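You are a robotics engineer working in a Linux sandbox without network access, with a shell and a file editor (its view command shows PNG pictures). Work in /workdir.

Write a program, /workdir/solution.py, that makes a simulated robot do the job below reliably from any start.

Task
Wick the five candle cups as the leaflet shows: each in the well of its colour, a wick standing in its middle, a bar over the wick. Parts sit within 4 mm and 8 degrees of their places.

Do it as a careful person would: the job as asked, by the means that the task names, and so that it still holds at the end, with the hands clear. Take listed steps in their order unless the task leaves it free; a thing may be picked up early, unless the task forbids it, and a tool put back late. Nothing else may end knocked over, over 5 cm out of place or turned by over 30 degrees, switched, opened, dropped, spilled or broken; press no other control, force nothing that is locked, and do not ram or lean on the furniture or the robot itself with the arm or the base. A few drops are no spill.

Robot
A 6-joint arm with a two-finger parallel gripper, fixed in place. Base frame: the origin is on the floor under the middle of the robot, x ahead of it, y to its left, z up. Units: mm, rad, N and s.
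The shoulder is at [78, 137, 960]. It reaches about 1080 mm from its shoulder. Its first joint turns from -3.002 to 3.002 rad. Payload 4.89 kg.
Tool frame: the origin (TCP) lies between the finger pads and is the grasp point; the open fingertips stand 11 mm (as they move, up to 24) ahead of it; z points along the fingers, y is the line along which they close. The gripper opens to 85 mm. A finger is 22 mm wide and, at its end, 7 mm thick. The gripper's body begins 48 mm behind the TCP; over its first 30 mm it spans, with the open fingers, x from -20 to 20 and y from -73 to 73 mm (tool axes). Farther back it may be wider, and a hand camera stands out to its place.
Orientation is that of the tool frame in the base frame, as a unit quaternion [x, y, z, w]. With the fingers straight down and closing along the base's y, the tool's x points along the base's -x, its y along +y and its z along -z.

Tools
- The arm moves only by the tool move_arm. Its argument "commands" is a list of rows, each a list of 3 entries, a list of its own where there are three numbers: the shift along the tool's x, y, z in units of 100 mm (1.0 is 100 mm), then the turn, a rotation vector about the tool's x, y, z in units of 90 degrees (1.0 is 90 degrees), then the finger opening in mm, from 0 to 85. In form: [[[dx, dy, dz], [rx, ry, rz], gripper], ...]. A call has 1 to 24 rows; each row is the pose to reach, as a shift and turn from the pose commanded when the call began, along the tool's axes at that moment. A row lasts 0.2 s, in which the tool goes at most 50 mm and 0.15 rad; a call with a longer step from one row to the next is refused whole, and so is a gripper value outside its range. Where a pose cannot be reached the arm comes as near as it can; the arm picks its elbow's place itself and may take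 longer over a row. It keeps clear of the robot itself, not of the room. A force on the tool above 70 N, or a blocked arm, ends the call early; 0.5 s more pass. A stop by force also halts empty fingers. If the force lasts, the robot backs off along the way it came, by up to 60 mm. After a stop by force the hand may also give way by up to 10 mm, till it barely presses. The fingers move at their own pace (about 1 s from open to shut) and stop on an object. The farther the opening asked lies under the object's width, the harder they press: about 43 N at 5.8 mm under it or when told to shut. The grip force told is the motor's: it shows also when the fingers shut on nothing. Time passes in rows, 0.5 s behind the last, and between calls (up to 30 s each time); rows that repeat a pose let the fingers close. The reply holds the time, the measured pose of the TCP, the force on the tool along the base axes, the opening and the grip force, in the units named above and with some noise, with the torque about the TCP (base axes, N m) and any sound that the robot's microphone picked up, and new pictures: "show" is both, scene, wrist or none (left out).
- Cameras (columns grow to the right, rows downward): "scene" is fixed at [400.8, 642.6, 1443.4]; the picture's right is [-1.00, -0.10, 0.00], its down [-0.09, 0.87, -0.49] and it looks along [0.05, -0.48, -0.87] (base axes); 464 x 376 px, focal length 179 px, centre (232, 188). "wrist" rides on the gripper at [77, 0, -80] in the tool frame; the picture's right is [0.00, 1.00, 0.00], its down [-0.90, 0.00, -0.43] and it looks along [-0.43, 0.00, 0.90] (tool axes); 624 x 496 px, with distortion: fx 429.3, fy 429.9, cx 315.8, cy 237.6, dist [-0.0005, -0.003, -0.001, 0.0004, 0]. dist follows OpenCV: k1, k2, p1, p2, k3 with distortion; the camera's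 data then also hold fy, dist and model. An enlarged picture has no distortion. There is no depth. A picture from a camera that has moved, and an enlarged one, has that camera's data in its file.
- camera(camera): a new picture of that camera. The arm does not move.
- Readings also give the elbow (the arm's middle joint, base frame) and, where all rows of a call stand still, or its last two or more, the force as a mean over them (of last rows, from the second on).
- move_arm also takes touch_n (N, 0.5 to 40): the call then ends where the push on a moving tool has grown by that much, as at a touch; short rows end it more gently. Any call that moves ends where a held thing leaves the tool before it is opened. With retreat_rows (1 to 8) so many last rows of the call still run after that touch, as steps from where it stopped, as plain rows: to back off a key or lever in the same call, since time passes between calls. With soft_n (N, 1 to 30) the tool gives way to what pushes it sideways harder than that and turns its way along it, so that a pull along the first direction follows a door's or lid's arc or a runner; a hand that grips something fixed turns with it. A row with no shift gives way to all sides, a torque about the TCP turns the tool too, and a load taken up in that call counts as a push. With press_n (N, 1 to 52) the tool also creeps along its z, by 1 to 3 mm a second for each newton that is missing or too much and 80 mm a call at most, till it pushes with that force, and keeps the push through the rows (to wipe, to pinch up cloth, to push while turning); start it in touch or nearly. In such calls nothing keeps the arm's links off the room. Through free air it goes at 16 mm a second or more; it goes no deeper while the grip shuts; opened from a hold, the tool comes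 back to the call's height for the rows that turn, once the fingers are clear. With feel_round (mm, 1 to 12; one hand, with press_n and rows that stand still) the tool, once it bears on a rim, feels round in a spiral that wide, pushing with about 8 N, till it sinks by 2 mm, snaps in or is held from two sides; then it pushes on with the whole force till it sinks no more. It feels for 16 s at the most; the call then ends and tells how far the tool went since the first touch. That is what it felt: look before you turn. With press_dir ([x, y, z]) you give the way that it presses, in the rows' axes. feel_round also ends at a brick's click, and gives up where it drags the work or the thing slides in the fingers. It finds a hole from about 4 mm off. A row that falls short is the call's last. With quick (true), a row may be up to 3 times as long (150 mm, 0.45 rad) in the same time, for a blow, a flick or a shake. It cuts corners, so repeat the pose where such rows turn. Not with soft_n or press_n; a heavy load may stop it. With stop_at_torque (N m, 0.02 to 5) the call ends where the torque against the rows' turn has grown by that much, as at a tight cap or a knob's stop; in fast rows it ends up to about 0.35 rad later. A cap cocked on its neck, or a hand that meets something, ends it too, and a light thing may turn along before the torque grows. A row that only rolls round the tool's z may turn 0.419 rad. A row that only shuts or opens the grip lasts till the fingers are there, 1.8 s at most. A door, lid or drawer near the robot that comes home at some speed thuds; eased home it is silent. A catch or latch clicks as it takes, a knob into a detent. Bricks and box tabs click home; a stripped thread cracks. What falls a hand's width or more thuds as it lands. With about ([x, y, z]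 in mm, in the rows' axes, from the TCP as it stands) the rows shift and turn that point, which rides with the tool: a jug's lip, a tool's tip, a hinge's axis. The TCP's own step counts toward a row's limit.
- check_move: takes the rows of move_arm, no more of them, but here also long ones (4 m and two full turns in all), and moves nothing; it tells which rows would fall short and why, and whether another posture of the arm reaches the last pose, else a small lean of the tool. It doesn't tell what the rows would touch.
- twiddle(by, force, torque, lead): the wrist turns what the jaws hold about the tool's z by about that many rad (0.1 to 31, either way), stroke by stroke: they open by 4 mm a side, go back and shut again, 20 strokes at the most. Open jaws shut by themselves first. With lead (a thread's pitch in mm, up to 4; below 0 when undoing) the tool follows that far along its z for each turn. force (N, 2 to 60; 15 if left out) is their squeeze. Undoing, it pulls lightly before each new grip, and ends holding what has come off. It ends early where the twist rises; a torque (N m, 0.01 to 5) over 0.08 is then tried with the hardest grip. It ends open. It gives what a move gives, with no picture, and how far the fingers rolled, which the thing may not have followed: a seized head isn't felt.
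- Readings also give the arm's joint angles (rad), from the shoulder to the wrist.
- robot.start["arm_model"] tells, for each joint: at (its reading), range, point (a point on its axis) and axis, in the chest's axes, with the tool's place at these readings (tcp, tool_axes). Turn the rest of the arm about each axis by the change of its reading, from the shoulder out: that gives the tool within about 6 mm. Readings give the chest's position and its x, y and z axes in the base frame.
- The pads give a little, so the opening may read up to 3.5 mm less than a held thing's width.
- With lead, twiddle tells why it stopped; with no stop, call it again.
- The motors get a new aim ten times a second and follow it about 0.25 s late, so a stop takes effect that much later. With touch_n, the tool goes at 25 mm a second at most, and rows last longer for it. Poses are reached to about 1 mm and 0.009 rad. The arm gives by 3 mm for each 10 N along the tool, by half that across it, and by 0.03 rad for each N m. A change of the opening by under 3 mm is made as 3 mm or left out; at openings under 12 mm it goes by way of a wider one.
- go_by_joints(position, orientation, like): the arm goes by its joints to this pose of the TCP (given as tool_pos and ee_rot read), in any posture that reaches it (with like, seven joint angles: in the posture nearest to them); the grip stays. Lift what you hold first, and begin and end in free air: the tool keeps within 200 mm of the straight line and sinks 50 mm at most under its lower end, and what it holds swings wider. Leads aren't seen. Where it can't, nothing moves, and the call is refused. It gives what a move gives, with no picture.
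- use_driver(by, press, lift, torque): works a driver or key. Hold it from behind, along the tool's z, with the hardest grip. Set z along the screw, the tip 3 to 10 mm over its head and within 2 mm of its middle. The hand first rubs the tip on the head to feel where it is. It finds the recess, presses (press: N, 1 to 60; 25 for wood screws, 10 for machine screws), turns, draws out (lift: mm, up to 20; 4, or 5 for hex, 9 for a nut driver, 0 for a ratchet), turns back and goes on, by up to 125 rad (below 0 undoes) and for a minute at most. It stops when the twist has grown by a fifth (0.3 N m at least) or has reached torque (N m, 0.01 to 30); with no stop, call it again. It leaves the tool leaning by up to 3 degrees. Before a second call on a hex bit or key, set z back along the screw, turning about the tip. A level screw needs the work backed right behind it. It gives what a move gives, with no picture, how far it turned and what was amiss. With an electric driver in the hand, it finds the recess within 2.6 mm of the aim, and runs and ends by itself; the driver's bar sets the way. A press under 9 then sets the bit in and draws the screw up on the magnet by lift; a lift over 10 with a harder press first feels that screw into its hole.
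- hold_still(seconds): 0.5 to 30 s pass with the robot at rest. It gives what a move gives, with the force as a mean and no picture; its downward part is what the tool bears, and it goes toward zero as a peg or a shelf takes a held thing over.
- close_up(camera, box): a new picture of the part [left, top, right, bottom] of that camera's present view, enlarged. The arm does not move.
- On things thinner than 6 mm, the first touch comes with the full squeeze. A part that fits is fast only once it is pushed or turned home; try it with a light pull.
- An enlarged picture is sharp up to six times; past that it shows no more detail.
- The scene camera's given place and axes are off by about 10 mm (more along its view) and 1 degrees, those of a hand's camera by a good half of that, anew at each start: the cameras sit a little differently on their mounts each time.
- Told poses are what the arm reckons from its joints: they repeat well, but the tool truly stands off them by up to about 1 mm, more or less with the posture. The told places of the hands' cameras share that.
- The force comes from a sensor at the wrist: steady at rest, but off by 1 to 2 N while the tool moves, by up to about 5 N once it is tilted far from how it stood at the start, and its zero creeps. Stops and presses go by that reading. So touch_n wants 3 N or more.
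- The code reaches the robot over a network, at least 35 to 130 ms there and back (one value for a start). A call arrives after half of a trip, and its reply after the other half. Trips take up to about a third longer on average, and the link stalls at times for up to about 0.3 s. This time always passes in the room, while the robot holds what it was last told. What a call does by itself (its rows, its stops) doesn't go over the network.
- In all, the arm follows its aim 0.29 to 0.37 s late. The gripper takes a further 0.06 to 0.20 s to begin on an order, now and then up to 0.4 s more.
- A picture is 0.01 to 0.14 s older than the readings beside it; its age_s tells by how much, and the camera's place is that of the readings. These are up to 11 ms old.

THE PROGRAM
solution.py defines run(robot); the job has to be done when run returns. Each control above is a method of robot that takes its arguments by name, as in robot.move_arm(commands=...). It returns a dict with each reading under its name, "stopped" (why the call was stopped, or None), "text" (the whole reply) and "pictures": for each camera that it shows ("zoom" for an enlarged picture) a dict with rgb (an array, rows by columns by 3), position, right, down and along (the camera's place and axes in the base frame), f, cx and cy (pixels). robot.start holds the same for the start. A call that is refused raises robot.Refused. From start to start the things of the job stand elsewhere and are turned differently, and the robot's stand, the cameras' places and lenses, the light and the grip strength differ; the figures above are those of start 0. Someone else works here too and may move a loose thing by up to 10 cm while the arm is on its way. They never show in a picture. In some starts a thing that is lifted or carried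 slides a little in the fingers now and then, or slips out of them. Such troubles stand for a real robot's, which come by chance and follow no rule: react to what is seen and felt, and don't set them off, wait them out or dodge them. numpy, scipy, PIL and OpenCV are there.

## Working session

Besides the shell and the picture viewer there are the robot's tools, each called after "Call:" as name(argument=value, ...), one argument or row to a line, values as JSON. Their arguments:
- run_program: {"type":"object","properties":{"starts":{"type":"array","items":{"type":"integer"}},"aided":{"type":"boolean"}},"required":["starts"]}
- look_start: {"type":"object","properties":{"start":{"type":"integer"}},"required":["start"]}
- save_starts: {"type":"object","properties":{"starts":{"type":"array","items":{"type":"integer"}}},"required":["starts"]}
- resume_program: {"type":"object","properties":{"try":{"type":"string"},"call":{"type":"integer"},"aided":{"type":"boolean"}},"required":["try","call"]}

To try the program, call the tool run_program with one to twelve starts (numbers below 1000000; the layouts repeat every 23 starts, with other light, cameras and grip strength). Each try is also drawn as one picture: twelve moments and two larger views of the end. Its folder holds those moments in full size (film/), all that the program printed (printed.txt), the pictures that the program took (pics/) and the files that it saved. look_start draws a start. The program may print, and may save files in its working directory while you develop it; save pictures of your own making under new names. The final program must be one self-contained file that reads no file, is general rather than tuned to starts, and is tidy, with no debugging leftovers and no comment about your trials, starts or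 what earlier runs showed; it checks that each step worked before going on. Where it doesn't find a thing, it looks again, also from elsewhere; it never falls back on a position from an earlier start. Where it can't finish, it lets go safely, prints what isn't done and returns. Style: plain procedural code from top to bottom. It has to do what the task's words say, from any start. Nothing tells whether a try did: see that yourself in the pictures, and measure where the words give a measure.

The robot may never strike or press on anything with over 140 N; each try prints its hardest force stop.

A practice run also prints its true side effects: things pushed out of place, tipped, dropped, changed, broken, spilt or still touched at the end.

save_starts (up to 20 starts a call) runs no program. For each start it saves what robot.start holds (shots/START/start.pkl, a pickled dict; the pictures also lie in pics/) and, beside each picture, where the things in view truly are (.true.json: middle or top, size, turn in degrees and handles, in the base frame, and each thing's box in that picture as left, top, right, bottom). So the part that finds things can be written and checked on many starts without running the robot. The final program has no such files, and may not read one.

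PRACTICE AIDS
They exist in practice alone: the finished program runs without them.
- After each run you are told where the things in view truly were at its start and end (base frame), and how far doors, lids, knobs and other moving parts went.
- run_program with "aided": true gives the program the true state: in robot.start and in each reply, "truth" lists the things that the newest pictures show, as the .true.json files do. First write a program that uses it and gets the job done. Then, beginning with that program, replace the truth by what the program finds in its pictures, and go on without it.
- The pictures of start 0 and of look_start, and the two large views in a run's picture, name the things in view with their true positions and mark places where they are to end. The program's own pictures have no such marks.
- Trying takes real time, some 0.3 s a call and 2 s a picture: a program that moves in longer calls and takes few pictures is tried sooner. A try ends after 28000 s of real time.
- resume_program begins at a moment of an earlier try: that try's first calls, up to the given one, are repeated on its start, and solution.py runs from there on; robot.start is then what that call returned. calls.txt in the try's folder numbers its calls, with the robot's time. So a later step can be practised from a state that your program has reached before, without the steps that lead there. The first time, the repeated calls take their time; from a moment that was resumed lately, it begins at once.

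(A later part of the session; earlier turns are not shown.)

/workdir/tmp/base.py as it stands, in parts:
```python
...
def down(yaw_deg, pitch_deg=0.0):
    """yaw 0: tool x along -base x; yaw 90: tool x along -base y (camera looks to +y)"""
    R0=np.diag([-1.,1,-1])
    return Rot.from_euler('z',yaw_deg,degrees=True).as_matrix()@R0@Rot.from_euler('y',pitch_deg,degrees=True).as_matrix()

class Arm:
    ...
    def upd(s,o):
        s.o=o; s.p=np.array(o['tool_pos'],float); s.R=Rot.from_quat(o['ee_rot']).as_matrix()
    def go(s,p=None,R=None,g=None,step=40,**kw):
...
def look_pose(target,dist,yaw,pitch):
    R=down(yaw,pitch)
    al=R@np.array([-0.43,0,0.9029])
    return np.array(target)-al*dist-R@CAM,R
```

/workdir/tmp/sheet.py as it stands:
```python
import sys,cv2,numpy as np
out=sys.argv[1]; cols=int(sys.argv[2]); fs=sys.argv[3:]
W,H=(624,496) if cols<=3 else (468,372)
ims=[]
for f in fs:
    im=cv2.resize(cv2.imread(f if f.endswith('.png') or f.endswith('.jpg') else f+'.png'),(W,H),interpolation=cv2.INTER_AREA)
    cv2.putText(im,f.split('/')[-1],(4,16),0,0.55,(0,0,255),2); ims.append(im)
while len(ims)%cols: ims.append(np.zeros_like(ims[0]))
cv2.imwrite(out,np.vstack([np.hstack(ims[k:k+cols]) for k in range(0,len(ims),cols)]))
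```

```bash
cd /workdir; cat runs/006_start6/printed.txt | grep -v -e '^chest' -e '^elbow' -e '^joint' -e '^ee_rot' -e '^tool_pos' -e '^moment' -e '^grasp' -e '^t:' -e '^finger' -e '^force'; cd runs/006_start6; python3 ../../tmp/sheet.py ../../tmp/x1.png 3 t0 t1 t2 t3 s0
```

```text
go 3.1 [299.6, 560.2, 900.0] [0.708, -0.707, 0.001, 0.003] [0.9, 0.8, 0.3] 85.0 None
zero 4.1 [299.8, 560.2, 900.2] [-0.707, 0.707, -0.001, -0.002] [0.7, 0.4, 0.2] 85.0 None
zero 5.0 [299.8, 560.2, 900.2] [-0.707, 0.707, -0.001, -0.002] [0.7, 0.8, 0.2] 85.0 None
zero 6.0 [299.8, 560.2, 900.2] [-0.707, 0.707, -0.001, -0.002] [0.6, 0.5, 0.0] 85.0 None
hold 7.6 [299.7, 560.2, 900.2] [-0.707, 0.707, -0.001, -0.002] [0.6, 0.7, 0.3] 85.0 None
x+40 8.5 [299.5, 519.9, 899.8] [-0.707, 0.707, 0.001, -0.001] [0.6, -0.4, 0.2] 85.0 None
zero 9.4 [299.3, 520.2, 899.8] [0.707, -0.707, 0.001, 0.002] [0.5, 0.1, 0.4] 85.0 None
x-40 10.6 [299.9, 560.0, 899.4] [0.707, -0.707, 0.001, 0.002] [-0.3, 0.3, 0.9] 85.0 None
x+40 11.6 [300.0, 519.7, 900.3] [0.707, -0.707, -0.001, 0.001] [0.4, 0.6, -0.1] 85.0 None
zero 12.5 [299.9, 520.1, 900.2] [0.707, -0.707, 0.001, 0.002] [0.4, 0.9, 0.1] 85.0 None
x-40 13.7 [300.0, 560.3, 900.2] [0.707, -0.707, 0.001, 0.003] [0.0, -0.6, -0.1] 85.0 None
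x+40 14.6 [299.5, 520.0, 900.0] [-0.707, 0.707, 0.001, -0.001] [-0.2, 1.0, 0.1] 85.0 None
zero 15.6 [299.3, 520.3, 900.0] [0.707, -0.707, 0.001, 0.002] [0.0, 1.1, 0.4] 85.0 None
x-40 16.7 [299.4, 560.4, 899.5] [0.707, -0.707, 0.001, 0.003] [-0.1, 0.3, -0.1] 85.0 None
x+40 17.6 [299.8, 519.7, 899.7] [-0.707, 0.707, 0.001, -0.001] [0.3, 0.1, 0.0] 85.0 None
zero 18.6 [299.7, 519.9, 899.7] [-0.707, 0.707, -0.001, -0.002] [0.4, 0.6, 0.3] 85.0 None
x-40 19.8 [299.6, 560.0, 899.9] [-0.707, 0.707, -0.001, -0.002] [0.5, -0.2, 0.4] 85.0 None
y+.4 20.7 [299.8, 559.9, 899.9] [-0.707, 0.707, -0.001, -0.002] [0.2, -0.2, 0.6] 85.0 None
y+.4 21.7 [298.7, 560.2, 900.0] [-0.707, 0.707, -0.001, -0.002] [0.2, -0.2, 0.8] 85.0 None
y+.4 22.6 [298.8, 560.2, 900.0] [-0.707, 0.707, -0.001, -0.002] [-0.2, -0.2, 1.0] 85.0 None
y+.4 23.6 [298.8, 560.2, 900.0] [-0.707, 0.707, -0.001, -0.002] [0.0, -0.4, 0.9] 85.0 None
y+.4 24.5 [297.9, 560.6, 900.0] [-0.707, 0.707, -0.001, -0.002] [-0.2, -0.4, 0.6] 85.0 None
z 25.4 [297.9, 560.6, 900.0] [-0.707, 0.707, -0.001, -0.002] [0.1, -0.4, 0.5] 85.0 None
[ 77.34003819   0.91334606 -79.97133419] [-0.43143206  0.00112265  0.90217993]
STOP stopped in row 15: the force on the tool changed by as much as was asked; the commanded pose now lies on the row's line, as far along as the tool got
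touch85 32.3 [300.0, 560.3, 759.9] [-0.707, 0.707, 0.001, 0.001] [-0.1, 0.4, 0.3] 85.0 stopped in row 15: the force on the tool changed by as much as was asked; the commanded pose now lies on the row's line, as far along as the tool got
stopped in row 15: the force on the tool changed by as much as was asked; the commanded pose now lies on the row's line, as far along as the tool got
hold 33.5 [300.0, 560.3, 759.9] [-0.707, 0.707, 0.001, 0.001] [-0.6, 0.5, 0.0] 85.0 None
STOP stopped in row 12: the force on the tool changed by as much as was asked; the commanded pose now lies on the row's line, as far along as the tool got
touch66 40.0 [299.5, 559.8, 766.3] [-0.707, 0.707, 0.001, 0.0] [-0.1, 0.7, 0.5] 66.3 stopped in row 12: the force on the tool changed by as much as was asked; the commanded pose now lies on the row's line, as far along as the tool got
stopped in row 12: the force on the tool changed by as much as was asked; the commanded pose now lies on the row's line, as far along as the tool got
hold 41.0 [299.6, 559.8, 766.3] [-0.707, 0.707, 0.001, 0.001] [0.0, 0.7, 0.3] 66.3 None
STOP stopped in row 10: the force on the tool changed by as much as was asked; the commanded pose now lies on the row's line, as far along as the tool got
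touch52 47.2 [300.5, 560.2, 769.6] [-0.707, 0.707, 0.001, 0.001] [0.6, 0.8, 1.0] 52.3 stopped in row 10: the force on the tool changed by as much as was asked; the commanded pose now lies on the row's line, as far along as the tool got
stopped in row 10: the force on the tool changed by as much as was asked; the commanded pose now lies on the row's line, as far along as the tool got
hold 48.3 [300.5, 560.2, 769.6] [-0.707, 0.707, 0.001, 0.001] [0.5, 0.7, 0.4] 52.3 None
STOP stopped in row 8: the force on the tool changed by as much as was asked; the commanded pose now lies on the row's line, as far along as the tool got
touch16 54.1 [299.9, 559.9, 773.1] [0.707, -0.707, 0.001, 0.003] [-0.4, 0.1, 0.7] 16.4 stopped in row 8: the force on the tool changed by as much as was asked; the commanded pose now lies on the row's line, as far along as the tool got
stopped in row 8: the force on the tool changed by as much as was asked; the commanded pose now lies on the row's line, as far along as the tool got
hold 55.2 [299.9, 559.9, 773.1] [0.707, -0.707, 0.001, 0.004] [-0.5, 0.2, 0.5] 16.4 None
STOP stopped in row 9: the force on the tool changed by as much as was asked; the commanded pose now lies on the row's line, as far along as the tool got
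touch0 61.1 [299.7, 560.7, 772.8] [-0.707, 0.707, -0.003, 0.002] [-0.3, 0.1, 0.9] 0.0 stopped in row 9: the force on the tool changed by as much as was asked; the commanded pose now lies on the row's line, as far along as the tool got
stopped in row 9: the force on the tool changed by as much as was asked; the commanded pose now lies on the row's line, as far along as the tool got
hold 62.2 [299.7, 560.7, 772.8] [-0.707, 0.707, -0.003, 0.002] [-0.3, 0.3, 0.8] 0.0 None
STOP stopped in row 1: the force on the tool changed by as much as was asked; the commanded pose now lies on the row's line, as far along as the tool got
touchfast 64.8 [300.4, 559.5, 773.1] [-0.707, 0.707, 0.001, 0.001] [-0.2, 0.7, 0.9] 0.0 stopped in row 1: the force on the tool changed by as much as was asked; the commanded pose now lies on the row's line, as far along as the tool got
open 68.5 [300.0, 560.2, 899.6] [-0.707, 0.707, 0.001, 0.0] [-0.1, 0.7, 0.1] 84.6 None
close 70.5 [300.0, 560.2, 899.6] [-0.707, 0.707, 0.001, 0.0] [-0.1, 1.0, -0.1] 10.1 None
out of reach, approached as far as the arm can: row 10 (row 10: joint 3 at its end (1 is at the shoulder); short by 8.0 mm and 0.017 rad)
mean force: [-0.18, 0.74, 0.25]
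```

View /workdir/tmp/x1.png

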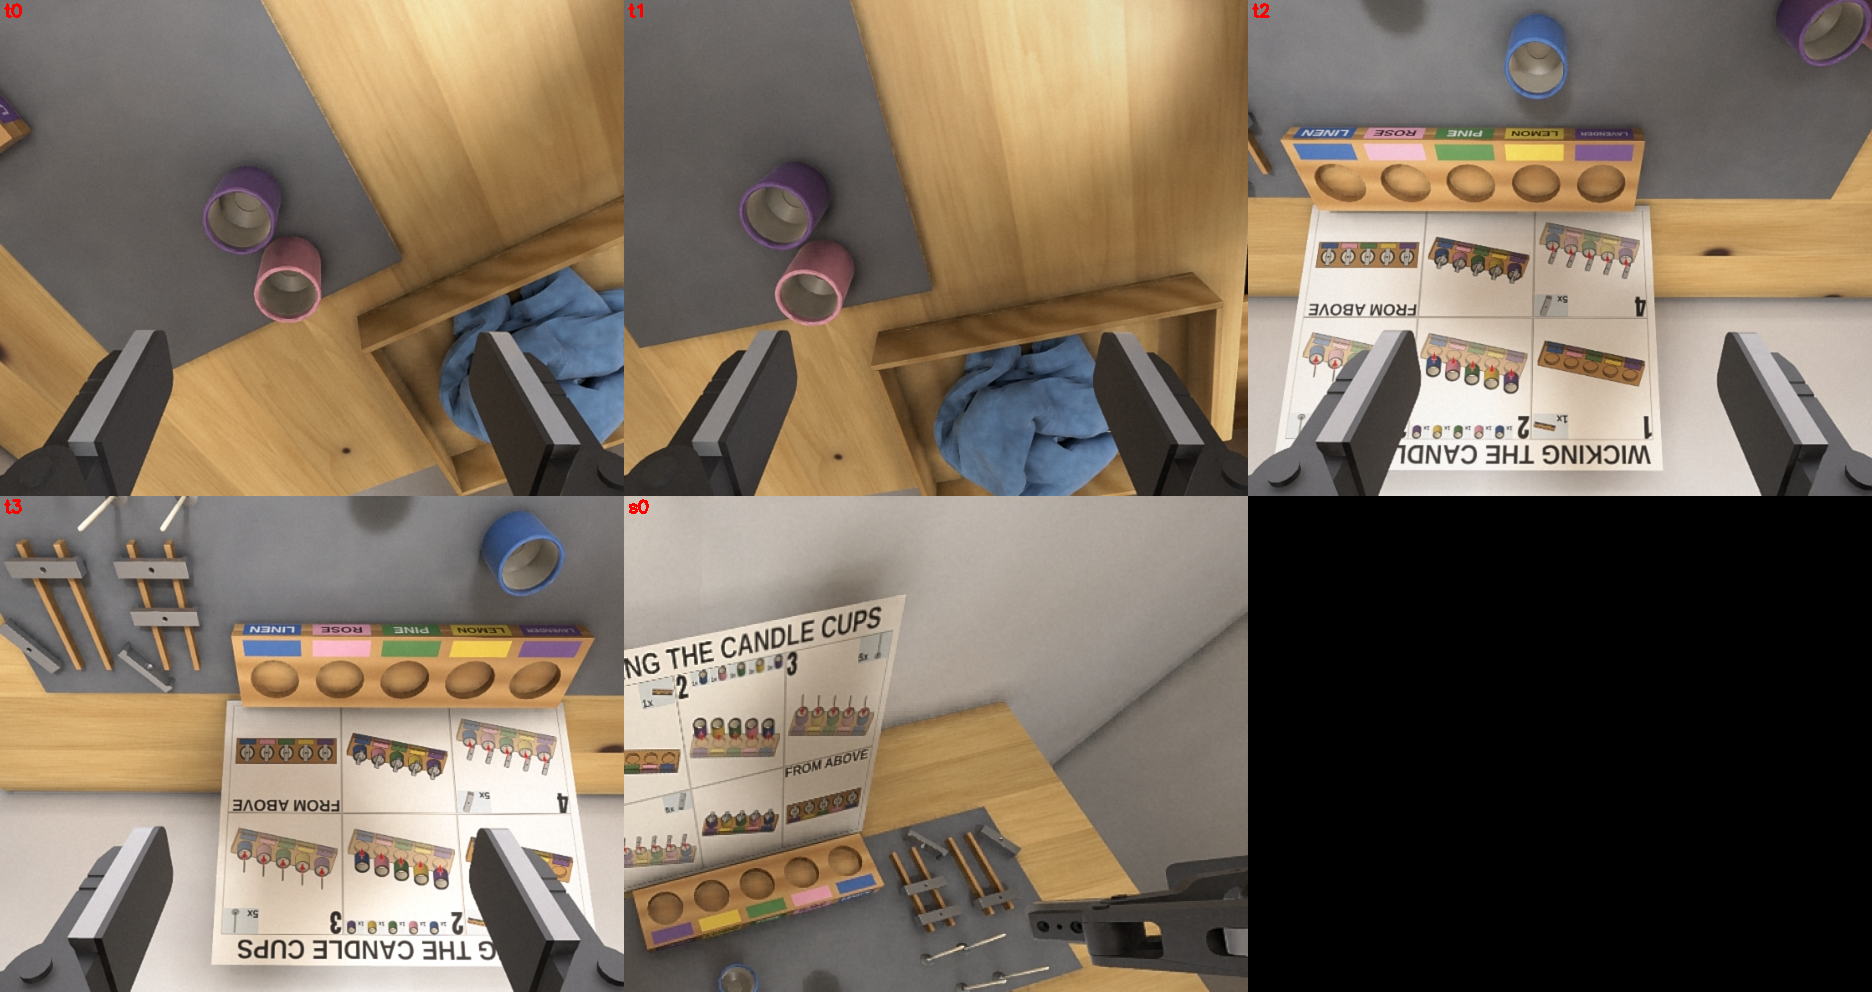

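```bash
cd /workdir; python3 -c "
import pickle
for i in range(0,26,3):
    s=pickle.load(open(f'shots/{i}/start.pkl','rb')); w=s['pictures']['wrist']; print(i,w['f'],w['fy'],w['cx'],w['cy'],w['dist'],s['joint angles'], s['ee_rot'])
"; cat tmp/base.py > solution.py; cat >> solution.py <<'E'
JIG={0:(405,684),1:(301,719),2:(208,723),3:(205,684),4:(186,674),5:(205,684),6:(205,684),7:(355,684),8:(305,684),9:(205,684),10:(355,734),11:(129,669),12:(255,684),13:(264,763),14:(105,684),15:(255,684),16:(255,671),17:(354,675),18:(255,684),19:(105,684),20:(405,684),21:(305,734),22:(391,730)}
def run(robot):
    a=Arm(robot)
    def shot(p,R,name):
        o=a.go(p,R); o=robot.move_arm(commands=[[[0,0,0],[0,0,0],85]],show='wrist'); a.upd(o)
        pickle.dump(o,open(name+'.pkl','wb')); print(name,np.round(p),o['tool_pos'],o['t'])
        return o
    o=shot([230,480,1110],down(90,5),'v0')
    o=robot.close_up(camera='wrist',box=[0,290,240,496]); pickle.dump(o,open('fz.pkl','wb'))
    th=pickle.load(open('v0.pkl','rb'))['truth']
    jx,jy=[t['centre'][:2] for t in th if t['name']=='pouring jig'][0]
    views=[((jx,jy-40),340,150,0),((jx,jy-40),340,30,0),
           ((jx+300,jy-60),340,60,0),((jx+300,jy-110),340,125,0),((jx+230,jy-250),340,90,15),
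           ((jx-30,jy-200),380,90,20),((jx-270,jy-160),380,110,20),((jx-230,jy-170),340,170,0)]
    for k,(t,dist,yaw,pitch) in enumerate(views):
        p,R=look_pose([t[0],t[1],760],dist,yaw,pitch)
        shot(p,R,'v%d'%(k+1))
E
```

```text
0 429.3 429.9 315.8 237.6 [-0.0005 -0.003  -0.001   0.0004  0.    ] [-0.133, -0.005, 0.0, 1.775, 1.77, 1.573, -0.133] [0.0, 1.0, -0.001, 0.0]
3 429.3 429.9 315.8 237.6 [-0.0005 -0.003  -0.001   0.0004  0.    ] [0.356, -0.054, 0.0, 1.902, 1.85, 1.571, 0.356] [0.001, 1.0, 0.0, 0.0]
6 429.3 429.9 315.8 237.6 [-0.0005 -0.003  -0.001   0.0004  0.    ] [0.791, 0.112, 0.0, 1.662, 1.772, 1.569, 0.791] [0.0, 1.0, 0.0, -0.001]
9 429.3 429.9 315.8 237.6 [-0.0005 -0.003  -0.001   0.0004  0.    ] [1.264, 0.325, 0.0, 1.398, 1.724, 1.571, 1.264] [0.0, 1.0, 0.0, 0.0]
12 429.3 429.9 315.8 237.6 [-0.0005 -0.003  -0.001   0.0004  0.    ] [0.513, 0.003, 0.0, 1.873, 1.876, 1.571, 0.513] [0.0, 1.0, 0.0, 0.0]
15 429.3 429.9 315.8 237.6 [-0.0005 -0.003  -0.001   0.0004  0.    ] [1.19, -0.077, 0.0, 1.962, 1.885, 1.573, 1.19] [-0.001, 1.0, -0.001, 0.0]
18 429.3 429.9 315.8 237.6 [-0.0005 -0.003  -0.001   0.0004  0.    ] [0.939, -0.14, 0.0, 1.979, 1.841, 1.571, 0.939] [0.0, 1.0, 0.0, 0.0]
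21 429.3 429.9 315.8 237.6 [-0.0005 -0.003  -0.001   0.0004  0.    ] [0.309, -0.131, 0.0, 1.817, 1.686, 1.571, 0.309] [0.0, 1.0, 0.0, 0.0]
24 429.3 429.9 315.8 237.6 [-0.0005 -0.003  -0.001   0.0004  0.    ] [1.199, -0.021, 0.0, 1.806, 1.784, 1.571, 1.199] [0.0, 1.0, -0.001, 0.0]
```

Call:
run_program(
  starts=[0,1,12,14,17,20],
  aided=true,
)

```text
start 0: the program ran to its end; ended at 33 s after 19 calls; force stops 0; side effects: none; picture: runs/007_start0/film.png
truly, at the start (base frame, mm): pouring jig middle [405.0, 684.0, 762.0], turned 0.0 degrees; candle cup middle [72.0, 578.0, 776.0], turned -108.0 degrees; centring bar middle [654.0, 581.0, 763.0], turned 0.0 degrees; candle cup middle [94.0, 417.0, 773.0], turned -155.0 degrees; tabbed wick middle [645.0, 457.0, 789.0], turned 0.0 degrees; centring bar middle [755.0, 570.0, 763.0], turned 0.0 degrees; candle cup middle [210.0, 570.0, 776.0], turned 0.0 degrees; centring bar middle [639.0, 709.0, 755.0], turned 5.0 degrees; candle cup middle [318.0, 415.0, 772.0], turned 144.0 degrees; tabbed wick middle [604.0, 503.0, 789.0], turned -145.0 degrees; centring bar middle [764.0, 715.0, 753.0], turned -106.0 degrees; candle cup middle [449.0, 454.0, 776.0], turned -80.0 degrees; tabbed wick middle [675.0, 512.0, 789.0], turned 0.0 degrees; centring bar middle [655.0, 670.0, 763.0], turned 0.0 degrees
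truly, at the end (base frame, mm): pouring jig middle [405.0, 684.0, 762.0], turned 0.0 degrees; candle cup middle [72.0, 578.0, 776.0], turned -108.0 degrees; centring bar middle [654.0, 581.0, 763.0], turned 0.0 degrees; candle cup middle [94.0, 417.0, 773.0], turned -155.0 degrees; tabbed wick middle [645.0, 457.0, 789.0], turned 0.0 degrees; centring bar middle [755.0, 570.0, 763.0], turned 0.0 degrees; candle cup middle [210.0, 570.0, 776.0], turned 0.0 degrees; centring bar middle [639.0, 709.0, 755.0], turned 5.0 degrees; candle cup middle [318.0, 415.0, 772.0], turned 144.0 degrees; tabbed wick middle [604.0, 503.0, 789.0], turned -145.0 degrees; centring bar middle [764.0, 715.0, 753.0], turned -106.0 degrees; candle cup middle [449.0, 454.0, 776.0], turned -80.0 degrees; tabbed wick middle [675.0, 512.0, 789.0], turned 0.0 degrees; centring bar middle [655.0, 670.0, 763.0], turned 0.0 degrees; candle board middle [405.0, 585.0, 750.0], turned 0.0 degrees; candle leaflet middle [405.0, 845.0, 873.0], turned 0.0 degrees
v0 [ 230  480 1110] [229.8, 479.7, 1109.8] 4.5
v1 [465. 609. 987.] [464.6, 609.8, 986.7] 7.8
v2 [345. 609. 987.] [344.9, 609.5, 987.5] 12.4
v3 [670. 564. 987.] [670.7, 563.7, 988.3] 17.5
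v4 [745. 517. 987.] [744.5, 517.1, 987.6] 21.1
v5 [635. 426. 997.] [634.9, 426.1, 996.8] 23.8
v6 [ 375.  493. 1037.] [375.2, 493.1, 1037.0] 26.8
v7 [ 132.  532. 1037.] [131.7, 531.4, 1037.8] 29.8
v8 [243. 502. 987.] [243.0, 502.7, 987.6] 33.0

start 1: the program ran to its end; ended at 31 s after 19 calls; force stops 0; side effects: none; picture: runs/007_start1/film.png
truly, at the start (base frame, mm): pouring jig middle [301.0, 719.0, 762.0], turned -179.0 degrees; candle cup middle [221.0, 555.0, 776.0], turned 161.0 degrees; tabbed wick middle [439.0, 431.0, 780.0], turned -19.0 degrees; centring bar middle [536.0, 611.0, 763.0], turned 28.0 degrees; candle cup middle [-10.0, 526.0, 776.0], turned 90.0 degrees; tabbed wick middle [545.0, 507.0, 789.0], turned 0.0 degrees; centring bar middle [675.0, 626.0, 763.0], turned 24.0 degrees; candle cup middle [22.0, 636.0, 776.0], turned 47.0 degrees; tabbed wick middle [605.0, 507.0, 789.0], turned 0.0 degrees; centring bar middle [636.0, 753.0, 755.0], turned -7.0 degrees; candle cup middle [-64.0, 644.0, 776.0], turned -156.0 degrees; tabbed wick middle [515.0, 562.0, 789.0], turned 0.0 degrees; centring bar middle [635.0, 686.0, 763.0], turned 176.0 degrees; candle cup middle [331.0, 521.0, 776.0], turned 52.0 degrees; tabbed wick middle [575.0, 562.0, 789.0], turned 0.0 degrees; centring bar middle [563.0, 757.0, 755.0], turned 71.0 degrees
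truly, at the end (base frame, mm): pouring jig middle [301.0, 719.0, 762.0], turned -179.0 degrees; candle cup middle [221.0, 555.0, 776.0], turned 161.0 degrees; tabbed wick middle [439.0, 431.0, 780.0], turned -19.0 degrees; centring bar middle [536.0, 611.0, 763.0], turned 28.0 degrees; candle cup middle [-10.0, 526.0, 776.0], turned 90.0 degrees; tabbed wick middle [545.0, 507.0, 789.0], turned 0.0 degrees; centring bar middle [675.0, 626.0, 763.0], turned 24.0 degrees; candle cup middle [22.0, 636.0, 776.0], turned 47.0 degrees; tabbed wick middle [605.0, 507.0, 789.0], turned 0.0 degrees; centring bar middle [636.0, 753.0, 755.0], turned -7.0 degrees; candle cup middle [-64.0, 644.0, 776.0], turned -156.0 degrees; tabbed wick middle [515.0, 562.0, 789.0], turned 0.0 degrees; centring bar middle [635.0, 686.0, 763.0], turned 176.0 degrees; candle cup middle [331.0, 521.0, 776.0], turned 52.0 degrees; tabbed wick middle [575.0, 562.0, 789.0], turned 0.0 degrees; centring bar middle [563.0, 757.0, 755.0], turned 71.0 degrees
v0 [ 230  480 1110] [230.6, 480.0, 1109.7] 4.0
v1 [361. 644. 987.] [361.2, 644.2, 987.4] 7.4
v2 [241. 644. 987.] [241.0, 643.8, 987.0] 12.0
v3 [566. 599. 987.] [566.1, 597.5, 986.3] 15.5
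v4 [641. 552. 987.] [641.1, 553.1, 987.1] 19.0
v5 [531. 461. 997.] [530.8, 460.6, 997.1] 21.6
v6 [ 271.  528. 1037.] [271.0, 526.8, 1037.7] 24.7
v7 [  28.  567. 1037.] [28.2, 567.1, 1036.3] 27.8
v8 [139. 537. 987.] [139.2, 537.5, 986.3] 31.0

start 12: the program ran to its end; ended at 31 s after 19 calls; force stops 0; side effects: none; picture: runs/007_start12/film.png
truly, at the start (base frame, mm): pouring jig middle [255.0, 684.0, 762.0], turned 0.0 degrees; candle cup middle [146.0, 492.0, 776.0], turned 50.0 degrees; tabbed wick middle [430.0, 375.0, 746.0], turned 172.0 degrees; centring bar middle [505.0, 570.0, 763.0], turned 0.0 degrees; candle cup middle [235.0, 521.0, 776.0], turned 17.0 degrees; tabbed wick middle [495.0, 457.0, 789.0], turned 0.0 degrees; centring bar middle [634.0, 566.0, 761.0], turned -142.0 degrees; candle cup middle [-85.0, 649.0, 776.0], turned -164.0 degrees; tabbed wick middle [555.0, 457.0, 789.0], turned 0.0 degrees; centring bar middle [505.0, 620.0, 763.0], turned 0.0 degrees; candle cup middle [-89.0, 500.0, 776.0], turned 126.0 degrees; tabbed wick middle [465.0, 512.0, 789.0], turned 0.0 degrees; centring bar middle [629.0, 697.0, 758.0], turned 174.0 degrees; candle cup middle [-14.0, 599.0, 776.0], turned 179.0 degrees; tabbed wick middle [540.0, 498.0, 789.0], turned 88.0 degrees; centring bar middle [573.0, 740.0, 751.0], turned -13.0 degrees
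truly, at the end (base frame, mm): pouring jig middle [255.0, 684.0, 762.0], turned 0.0 degrees; candle cup middle [146.0, 492.0, 776.0], turned 50.0 degrees; tabbed wick middle [430.0, 375.0, 746.0], turned 172.0 degrees; centring bar middle [505.0, 570.0, 763.0], turned 0.0 degrees; candle cup middle [235.0, 521.0, 776.0], turned 17.0 degrees; tabbed wick middle [495.0, 457.0, 789.0], turned 0.0 degrees; centring bar middle [634.0, 566.0, 761.0], turned -142.0 degrees; candle cup middle [-85.0, 649.0, 776.0], turned -164.0 degrees; tabbed wick middle [555.0, 457.0, 789.0], turned 0.0 degrees; centring bar middle [505.0, 620.0, 763.0], turned 0.0 degrees; candle cup middle [-89.0, 500.0, 776.0], turned 126.0 degrees; tabbed wick middle [465.0, 512.0, 789.0], turned 0.0 degrees; centring bar middle [629.0, 697.0, 758.0], turned 174.0 degrees; candle cup middle [-14.0, 599.0, 776.0], turned 179.0 degrees; tabbed wick middle [540.0, 498.0, 789.0], turned 88.0 degrees; centring bar middle [573.0, 740.0, 751.0], turned -13.0 degrees
v0 [ 230  480 1110] [230.0, 480.0, 1109.9] 3.9
v1 [315. 609. 987.] [314.9, 609.7, 986.7] 7.2
v2 [195. 609. 987.] [194.7, 608.8, 987.4] 11.9
v3 [520. 564. 987.] [520.7, 564.1, 986.1] 15.3
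v4 [595. 517. 987.] [594.9, 517.6, 987.6] 18.7
v5 [485. 426. 997.] [484.9, 425.7, 997.1] 21.4
v6 [ 225.  493. 1037.] [225.7, 494.0, 1037.4] 24.6
v7 [ -18.  532. 1037.] [-18.3, 532.1, 1036.2] 27.6
v8 [ 93. 502. 987.] [93.3, 501.8, 986.5] 30.8

start 14: the program ran to its end; ended at 32 s after 19 calls; force stops 0; side effects: none; picture: runs/007_start14/film.png
truly, at the start (base frame, mm): pouring jig middle [105.0, 684.0, 762.0], turned 0.0 degrees; candle cup middle [-262.0, 466.0, 776.0], turned 76.0 degrees; tabbed wick middle [182.0, 398.0, 780.0], turned -126.0 degrees; centring bar middle [285.0, 563.0, 755.0], turned 44.0 degrees; candle cup middle [-20.0, 466.0, 776.0], turned 157.0 degrees; tabbed wick middle [345.0, 457.0, 789.0], turned 0.0 degrees; centring bar middle [482.0, 593.0, 762.0], turned 3.0 degrees; candle cup middle [85.0, 537.0, 776.0], turned -177.0 degrees; tabbed wick middle [405.0, 457.0, 789.0], turned 0.0 degrees; centring bar middle [355.0, 620.0, 763.0], turned 0.0 degrees; candle cup middle [-176.0, 416.0, 772.0], turned 8.0 degrees; tabbed wick middle [315.0, 512.0, 789.0], turned 0.0 degrees; centring bar middle [461.0, 732.0, 752.0], turned -129.0 degrees; candle cup middle [107.0, 468.0, 776.0], turned -178.0 degrees; tabbed wick middle [375.0, 512.0, 789.0], turned 0.0 degrees; centring bar middle [341.0, 700.0, 757.0], turned -162.0 degrees
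truly, at the end (base frame, mm): pouring jig middle [105.0, 684.0, 762.0], turned 0.0 degrees; candle cup middle [-262.0, 466.0, 776.0], turned 76.0 degrees; centring bar middle [285.0, 563.0, 755.0], turned 44.0 degrees; candle cup middle [-20.0, 466.0, 776.0], turned 157.0 degrees; tabbed wick middle [345.0, 457.0, 789.0], turned 0.0 degrees; centring bar middle [482.0, 593.0, 762.0], turned 3.0 degrees; candle cup middle [85.0, 537.0, 776.0], turned -177.0 degrees; tabbed wick middle [405.0, 457.0, 789.0], turned 0.0 degrees; centring bar middle [355.0, 620.0, 763.0], turned 0.0 degrees; candle cup middle [-176.0, 416.0, 772.0], turned 8.0 degrees; tabbed wick middle [315.0, 512.0, 789.0], turned 0.0 degrees; centring bar middle [461.0, 732.0, 752.0], turned -129.0 degrees; candle cup middle [107.0, 468.0, 776.0], turned -178.0 degrees; tabbed wick middle [375.0, 512.0, 789.0], turned 0.0 degrees; centring bar middle [341.0, 700.0, 757.0], turned -162.0 degrees; candle board middle [105.0, 585.0, 750.0], turned 0.0 degrees
v0 [ 230  480 1110] [229.5, 479.6, 1109.7] 4.0
v1 [165. 609. 987.] [164.3, 609.7, 986.8] 7.5
v2 [ 45. 609. 987.] [45.5, 609.1, 987.4] 12.2
v3 [370. 564. 987.] [370.5, 564.1, 987.2] 15.8
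v4 [445. 517. 987.] [444.7, 517.1, 987.1] 19.3
v5 [335. 426. 997.] [335.2, 425.3, 997.6] 22.0
v6 [  75.  493. 1037.] [75.4, 493.7, 1037.2] 25.3
v7 [-168.  532. 1037.] [-168.6, 532.3, 1036.0] 28.5
v8 [-57. 502. 987.] [-56.2, 501.2, 987.3] 31.8

start 17: the program ran to its end; ended at 32 s after 19 calls; force stops 0; side effects: none; picture: runs/007_start17/film.png
truly, at the start (base frame, mm): pouring jig middle [354.0, 675.0, 762.0], turned 0.0 degrees; candle cup middle [165.0, 459.0, 776.0], turned -79.0 degrees; tabbed wick middle [416.0, 429.0, 789.0], turned -94.0 degrees; centring bar middle [534.0, 575.0, 755.0], turned 124.0 degrees; candle cup middle [377.0, 507.0, 776.0], turned 101.0 degrees; tabbed wick middle [593.0, 447.0, 789.0], turned 0.0 degrees; centring bar middle [683.0, 542.0, 762.0], turned -10.0 degrees; candle cup middle [40.0, 524.0, 776.0], turned 82.0 degrees; tabbed wick middle [653.0, 446.0, 789.0], turned 0.0 degrees; centring bar middle [625.0, 606.0, 763.0], turned -4.0 degrees; candle cup middle [24.0, 437.0, 776.0], turned -33.0 degrees; tabbed wick middle [564.0, 502.0, 789.0], turned 0.0 degrees; centring bar middle [704.0, 609.0, 763.0], turned 0.0 degrees; candle cup middle [-3.0, 600.0, 776.0], turned 21.0 degrees; tabbed wick middle [624.0, 502.0, 789.0], turned 0.0 degrees; centring bar middle [652.0, 704.0, 755.0], turned 13.0 degrees
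truly, at the end (base frame, mm): pouring jig middle [354.0, 675.0, 762.0], turned 0.0 degrees; candle cup middle [165.0, 459.0, 776.0], turned -79.0 degrees; centring bar middle [534.0, 575.0, 755.0], turned 124.0 degrees; candle cup middle [377.0, 507.0, 776.0], turned 101.0 degrees; tabbed wick middle [593.0, 447.0, 789.0], turned 0.0 degrees; centring bar middle [683.0, 542.0, 762.0], turned -10.0 degrees; candle cup middle [40.0, 524.0, 776.0], turned 82.0 degrees; tabbed wick middle [653.0, 446.0, 789.0], turned 0.0 degrees; centring bar middle [625.0, 606.0, 763.0], turned -4.0 degrees; candle cup middle [24.0, 437.0, 776.0], turned -33.0 degrees; tabbed wick middle [564.0, 502.0, 789.0], turned 0.0 degrees; centring bar middle [704.0, 609.0, 763.0], turned 0.0 degrees; candle cup middle [-3.0, 600.0, 776.0], turned 21.0 degrees; tabbed wick middle [624.0, 502.0, 789.0], turned 0.0 degrees; centring bar middle [652.0, 704.0, 755.0], turned 13.0 degrees; candle board middle [354.0, 576.0, 750.0], turned 0.0 degrees
v0 [ 230  480 1110] [230.3, 480.2, 1109.7] 4.1
v1 [414. 600. 987.] [413.4, 600.1, 986.6] 7.6
v2 [294. 600. 987.] [293.8, 600.3, 987.1] 12.3
v3 [619. 555. 987.] [619.5, 554.2, 985.7] 15.8
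v4 [694. 508. 987.] [693.3, 508.5, 986.8] 19.4
v5 [584. 417. 997.] [584.5, 416.6, 996.7] 22.4
v6 [ 324.  484. 1037.] [323.8, 483.7, 1036.9] 25.6
v7 [  81.  523. 1037.] [81.0, 523.9, 1036.3] 28.7
v8 [192. 493. 987.] [192.0, 492.8, 986.9] 32.1

start 20: the program ran to its end; ended at 34 s after 19 calls; force stops 0; side effects: none; picture: runs/007_start20/film.png
truly, at the start (base frame, mm): pouring jig middle [405.0, 684.0, 762.0], turned 0.0 degrees; candle cup middle [44.0, 420.0, 773.0], turned -130.0 degrees; tabbed wick middle [572.0, 378.0, 746.0], turned -4.0 degrees; centring bar middle [655.0, 570.0, 763.0], turned 0.0 degrees; candle cup middle [126.0, 523.0, 776.0], turned -173.0 degrees; tabbed wick middle [645.0, 457.0, 789.0], turned 0.0 degrees; centring bar middle [755.0, 570.0, 763.0], turned 0.0 degrees; candle cup middle [46.0, 639.0, 776.0], turned -100.0 degrees; tabbed wick middle [705.0, 457.0, 789.0], turned 0.0 degrees; centring bar middle [685.0, 607.0, 761.0], turned 17.0 degrees; candle cup middle [45.0, 544.0, 776.0], turned 121.0 degrees; tabbed wick middle [615.0, 512.0, 789.0], turned 0.0 degrees; centring bar middle [795.0, 683.0, 760.0], turned -14.0 degrees; candle cup middle [380.0, 514.0, 776.0], turned -59.0 degrees; tabbed wick middle [675.0, 512.0, 789.0], turned 0.0 degrees; centring bar middle [717.0, 690.0, 755.0], turned 91.0 degrees
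truly, at the end (base frame, mm): pouring jig middle [405.0, 684.0, 762.0], turned 0.0 degrees; candle cup middle [44.0, 420.0, 773.0], turned -130.0 degrees; centring bar middle [655.0, 570.0, 763.0], turned 0.0 degrees; candle cup middle [126.0, 523.0, 776.0], turned -173.0 degrees; tabbed wick middle [645.0, 457.0, 789.0], turned 0.0 degrees; centring bar middle [755.0, 570.0, 763.0], turned 0.0 degrees; candle cup middle [46.0, 639.0, 776.0], turned -100.0 degrees; tabbed wick middle [705.0, 457.0, 789.0], turned 0.0 degrees; centring bar middle [685.0, 607.0, 761.0], turned 17.0 degrees; candle cup middle [45.0, 544.0, 776.0], turned 121.0 degrees; tabbed wick middle [615.0, 512.0, 789.0], turned 0.0 degrees; centring bar middle [795.0, 683.0, 760.0], turned -14.0 degrees; candle cup middle [380.0, 514.0, 776.0], turned -59.0 degrees; tabbed wick middle [675.0, 512.0, 789.0], turned 0.0 degrees; centring bar middle [717.0, 690.0, 755.0], turned 91.0 degrees; candle board middle [405.0, 585.0, 750.0], turned 0.0 degrees
v0 [ 230  480 1110] [229.7, 479.5, 1109.9] 4.1
v1 [465. 609. 987.] [464.9, 610.6, 987.9] 7.6
v2 [345. 609. 987.] [345.3, 609.7, 987.0] 12.5
v3 [670. 564. 987.] [669.9, 564.3, 986.5] 18.0
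v4 [745. 517. 987.] [745.4, 517.8, 986.8] 21.5
v5 [635. 426. 997.] [634.3, 426.1, 996.8] 24.1
v6 [ 375.  493. 1037.] [375.5, 491.7, 1036.8] 27.2
v7 [ 132.  532. 1037.] [131.6, 531.7, 1036.8] 30.3
v8 [243. 502. 987.] [243.6, 503.1, 987.7] 33.6
```

```bash
cd /workdir; ls runs
```

```text
002_start1
004_start0
005_start6
006_start6
007_start0
007_start1
007_start12
007_start14
007_start17
007_start20
```

```bash
cd /workdir; python3 - <<'E'
import pickle,cv2,numpy as np
ims=[]
for s in (0,1,12):
    o=pickle.load(open(f'runs/007_start{s}/fz.pkl','rb')); z=o['pictures']['zoom']; print(z['f'],z['cx'],z['cy'],z['rgb'].shape)
    ims.append(cv2.resize(np.clip((z['rgb'][:,:,::-1]/255.)**0.7*255,0,255).astype(np.uint8),(578,496)))
cv2.imwrite('tmp/x1.png',np.hstack(ims))
ims=[cv2.resize(pickle.load(open(f'runs/007_start12/v{k}.pkl','rb'))['pictures']['wrist']['rgb'][:,:,::-1],(520,413),interpolation=cv2.INTER_AREA) for k in range(9)]
cv2.imwrite('tmp/x2.png',np.vstack([np.hstack(ims[k:k+3]) for k in (0,3,6)]))
E
```

```text
1028.6 783.1 -125.5 (497, 624, 3)
1028.6 783.1 -125.5 (497, 624, 3)
1028.6 783.1 -125.5 (497, 624, 3)
```

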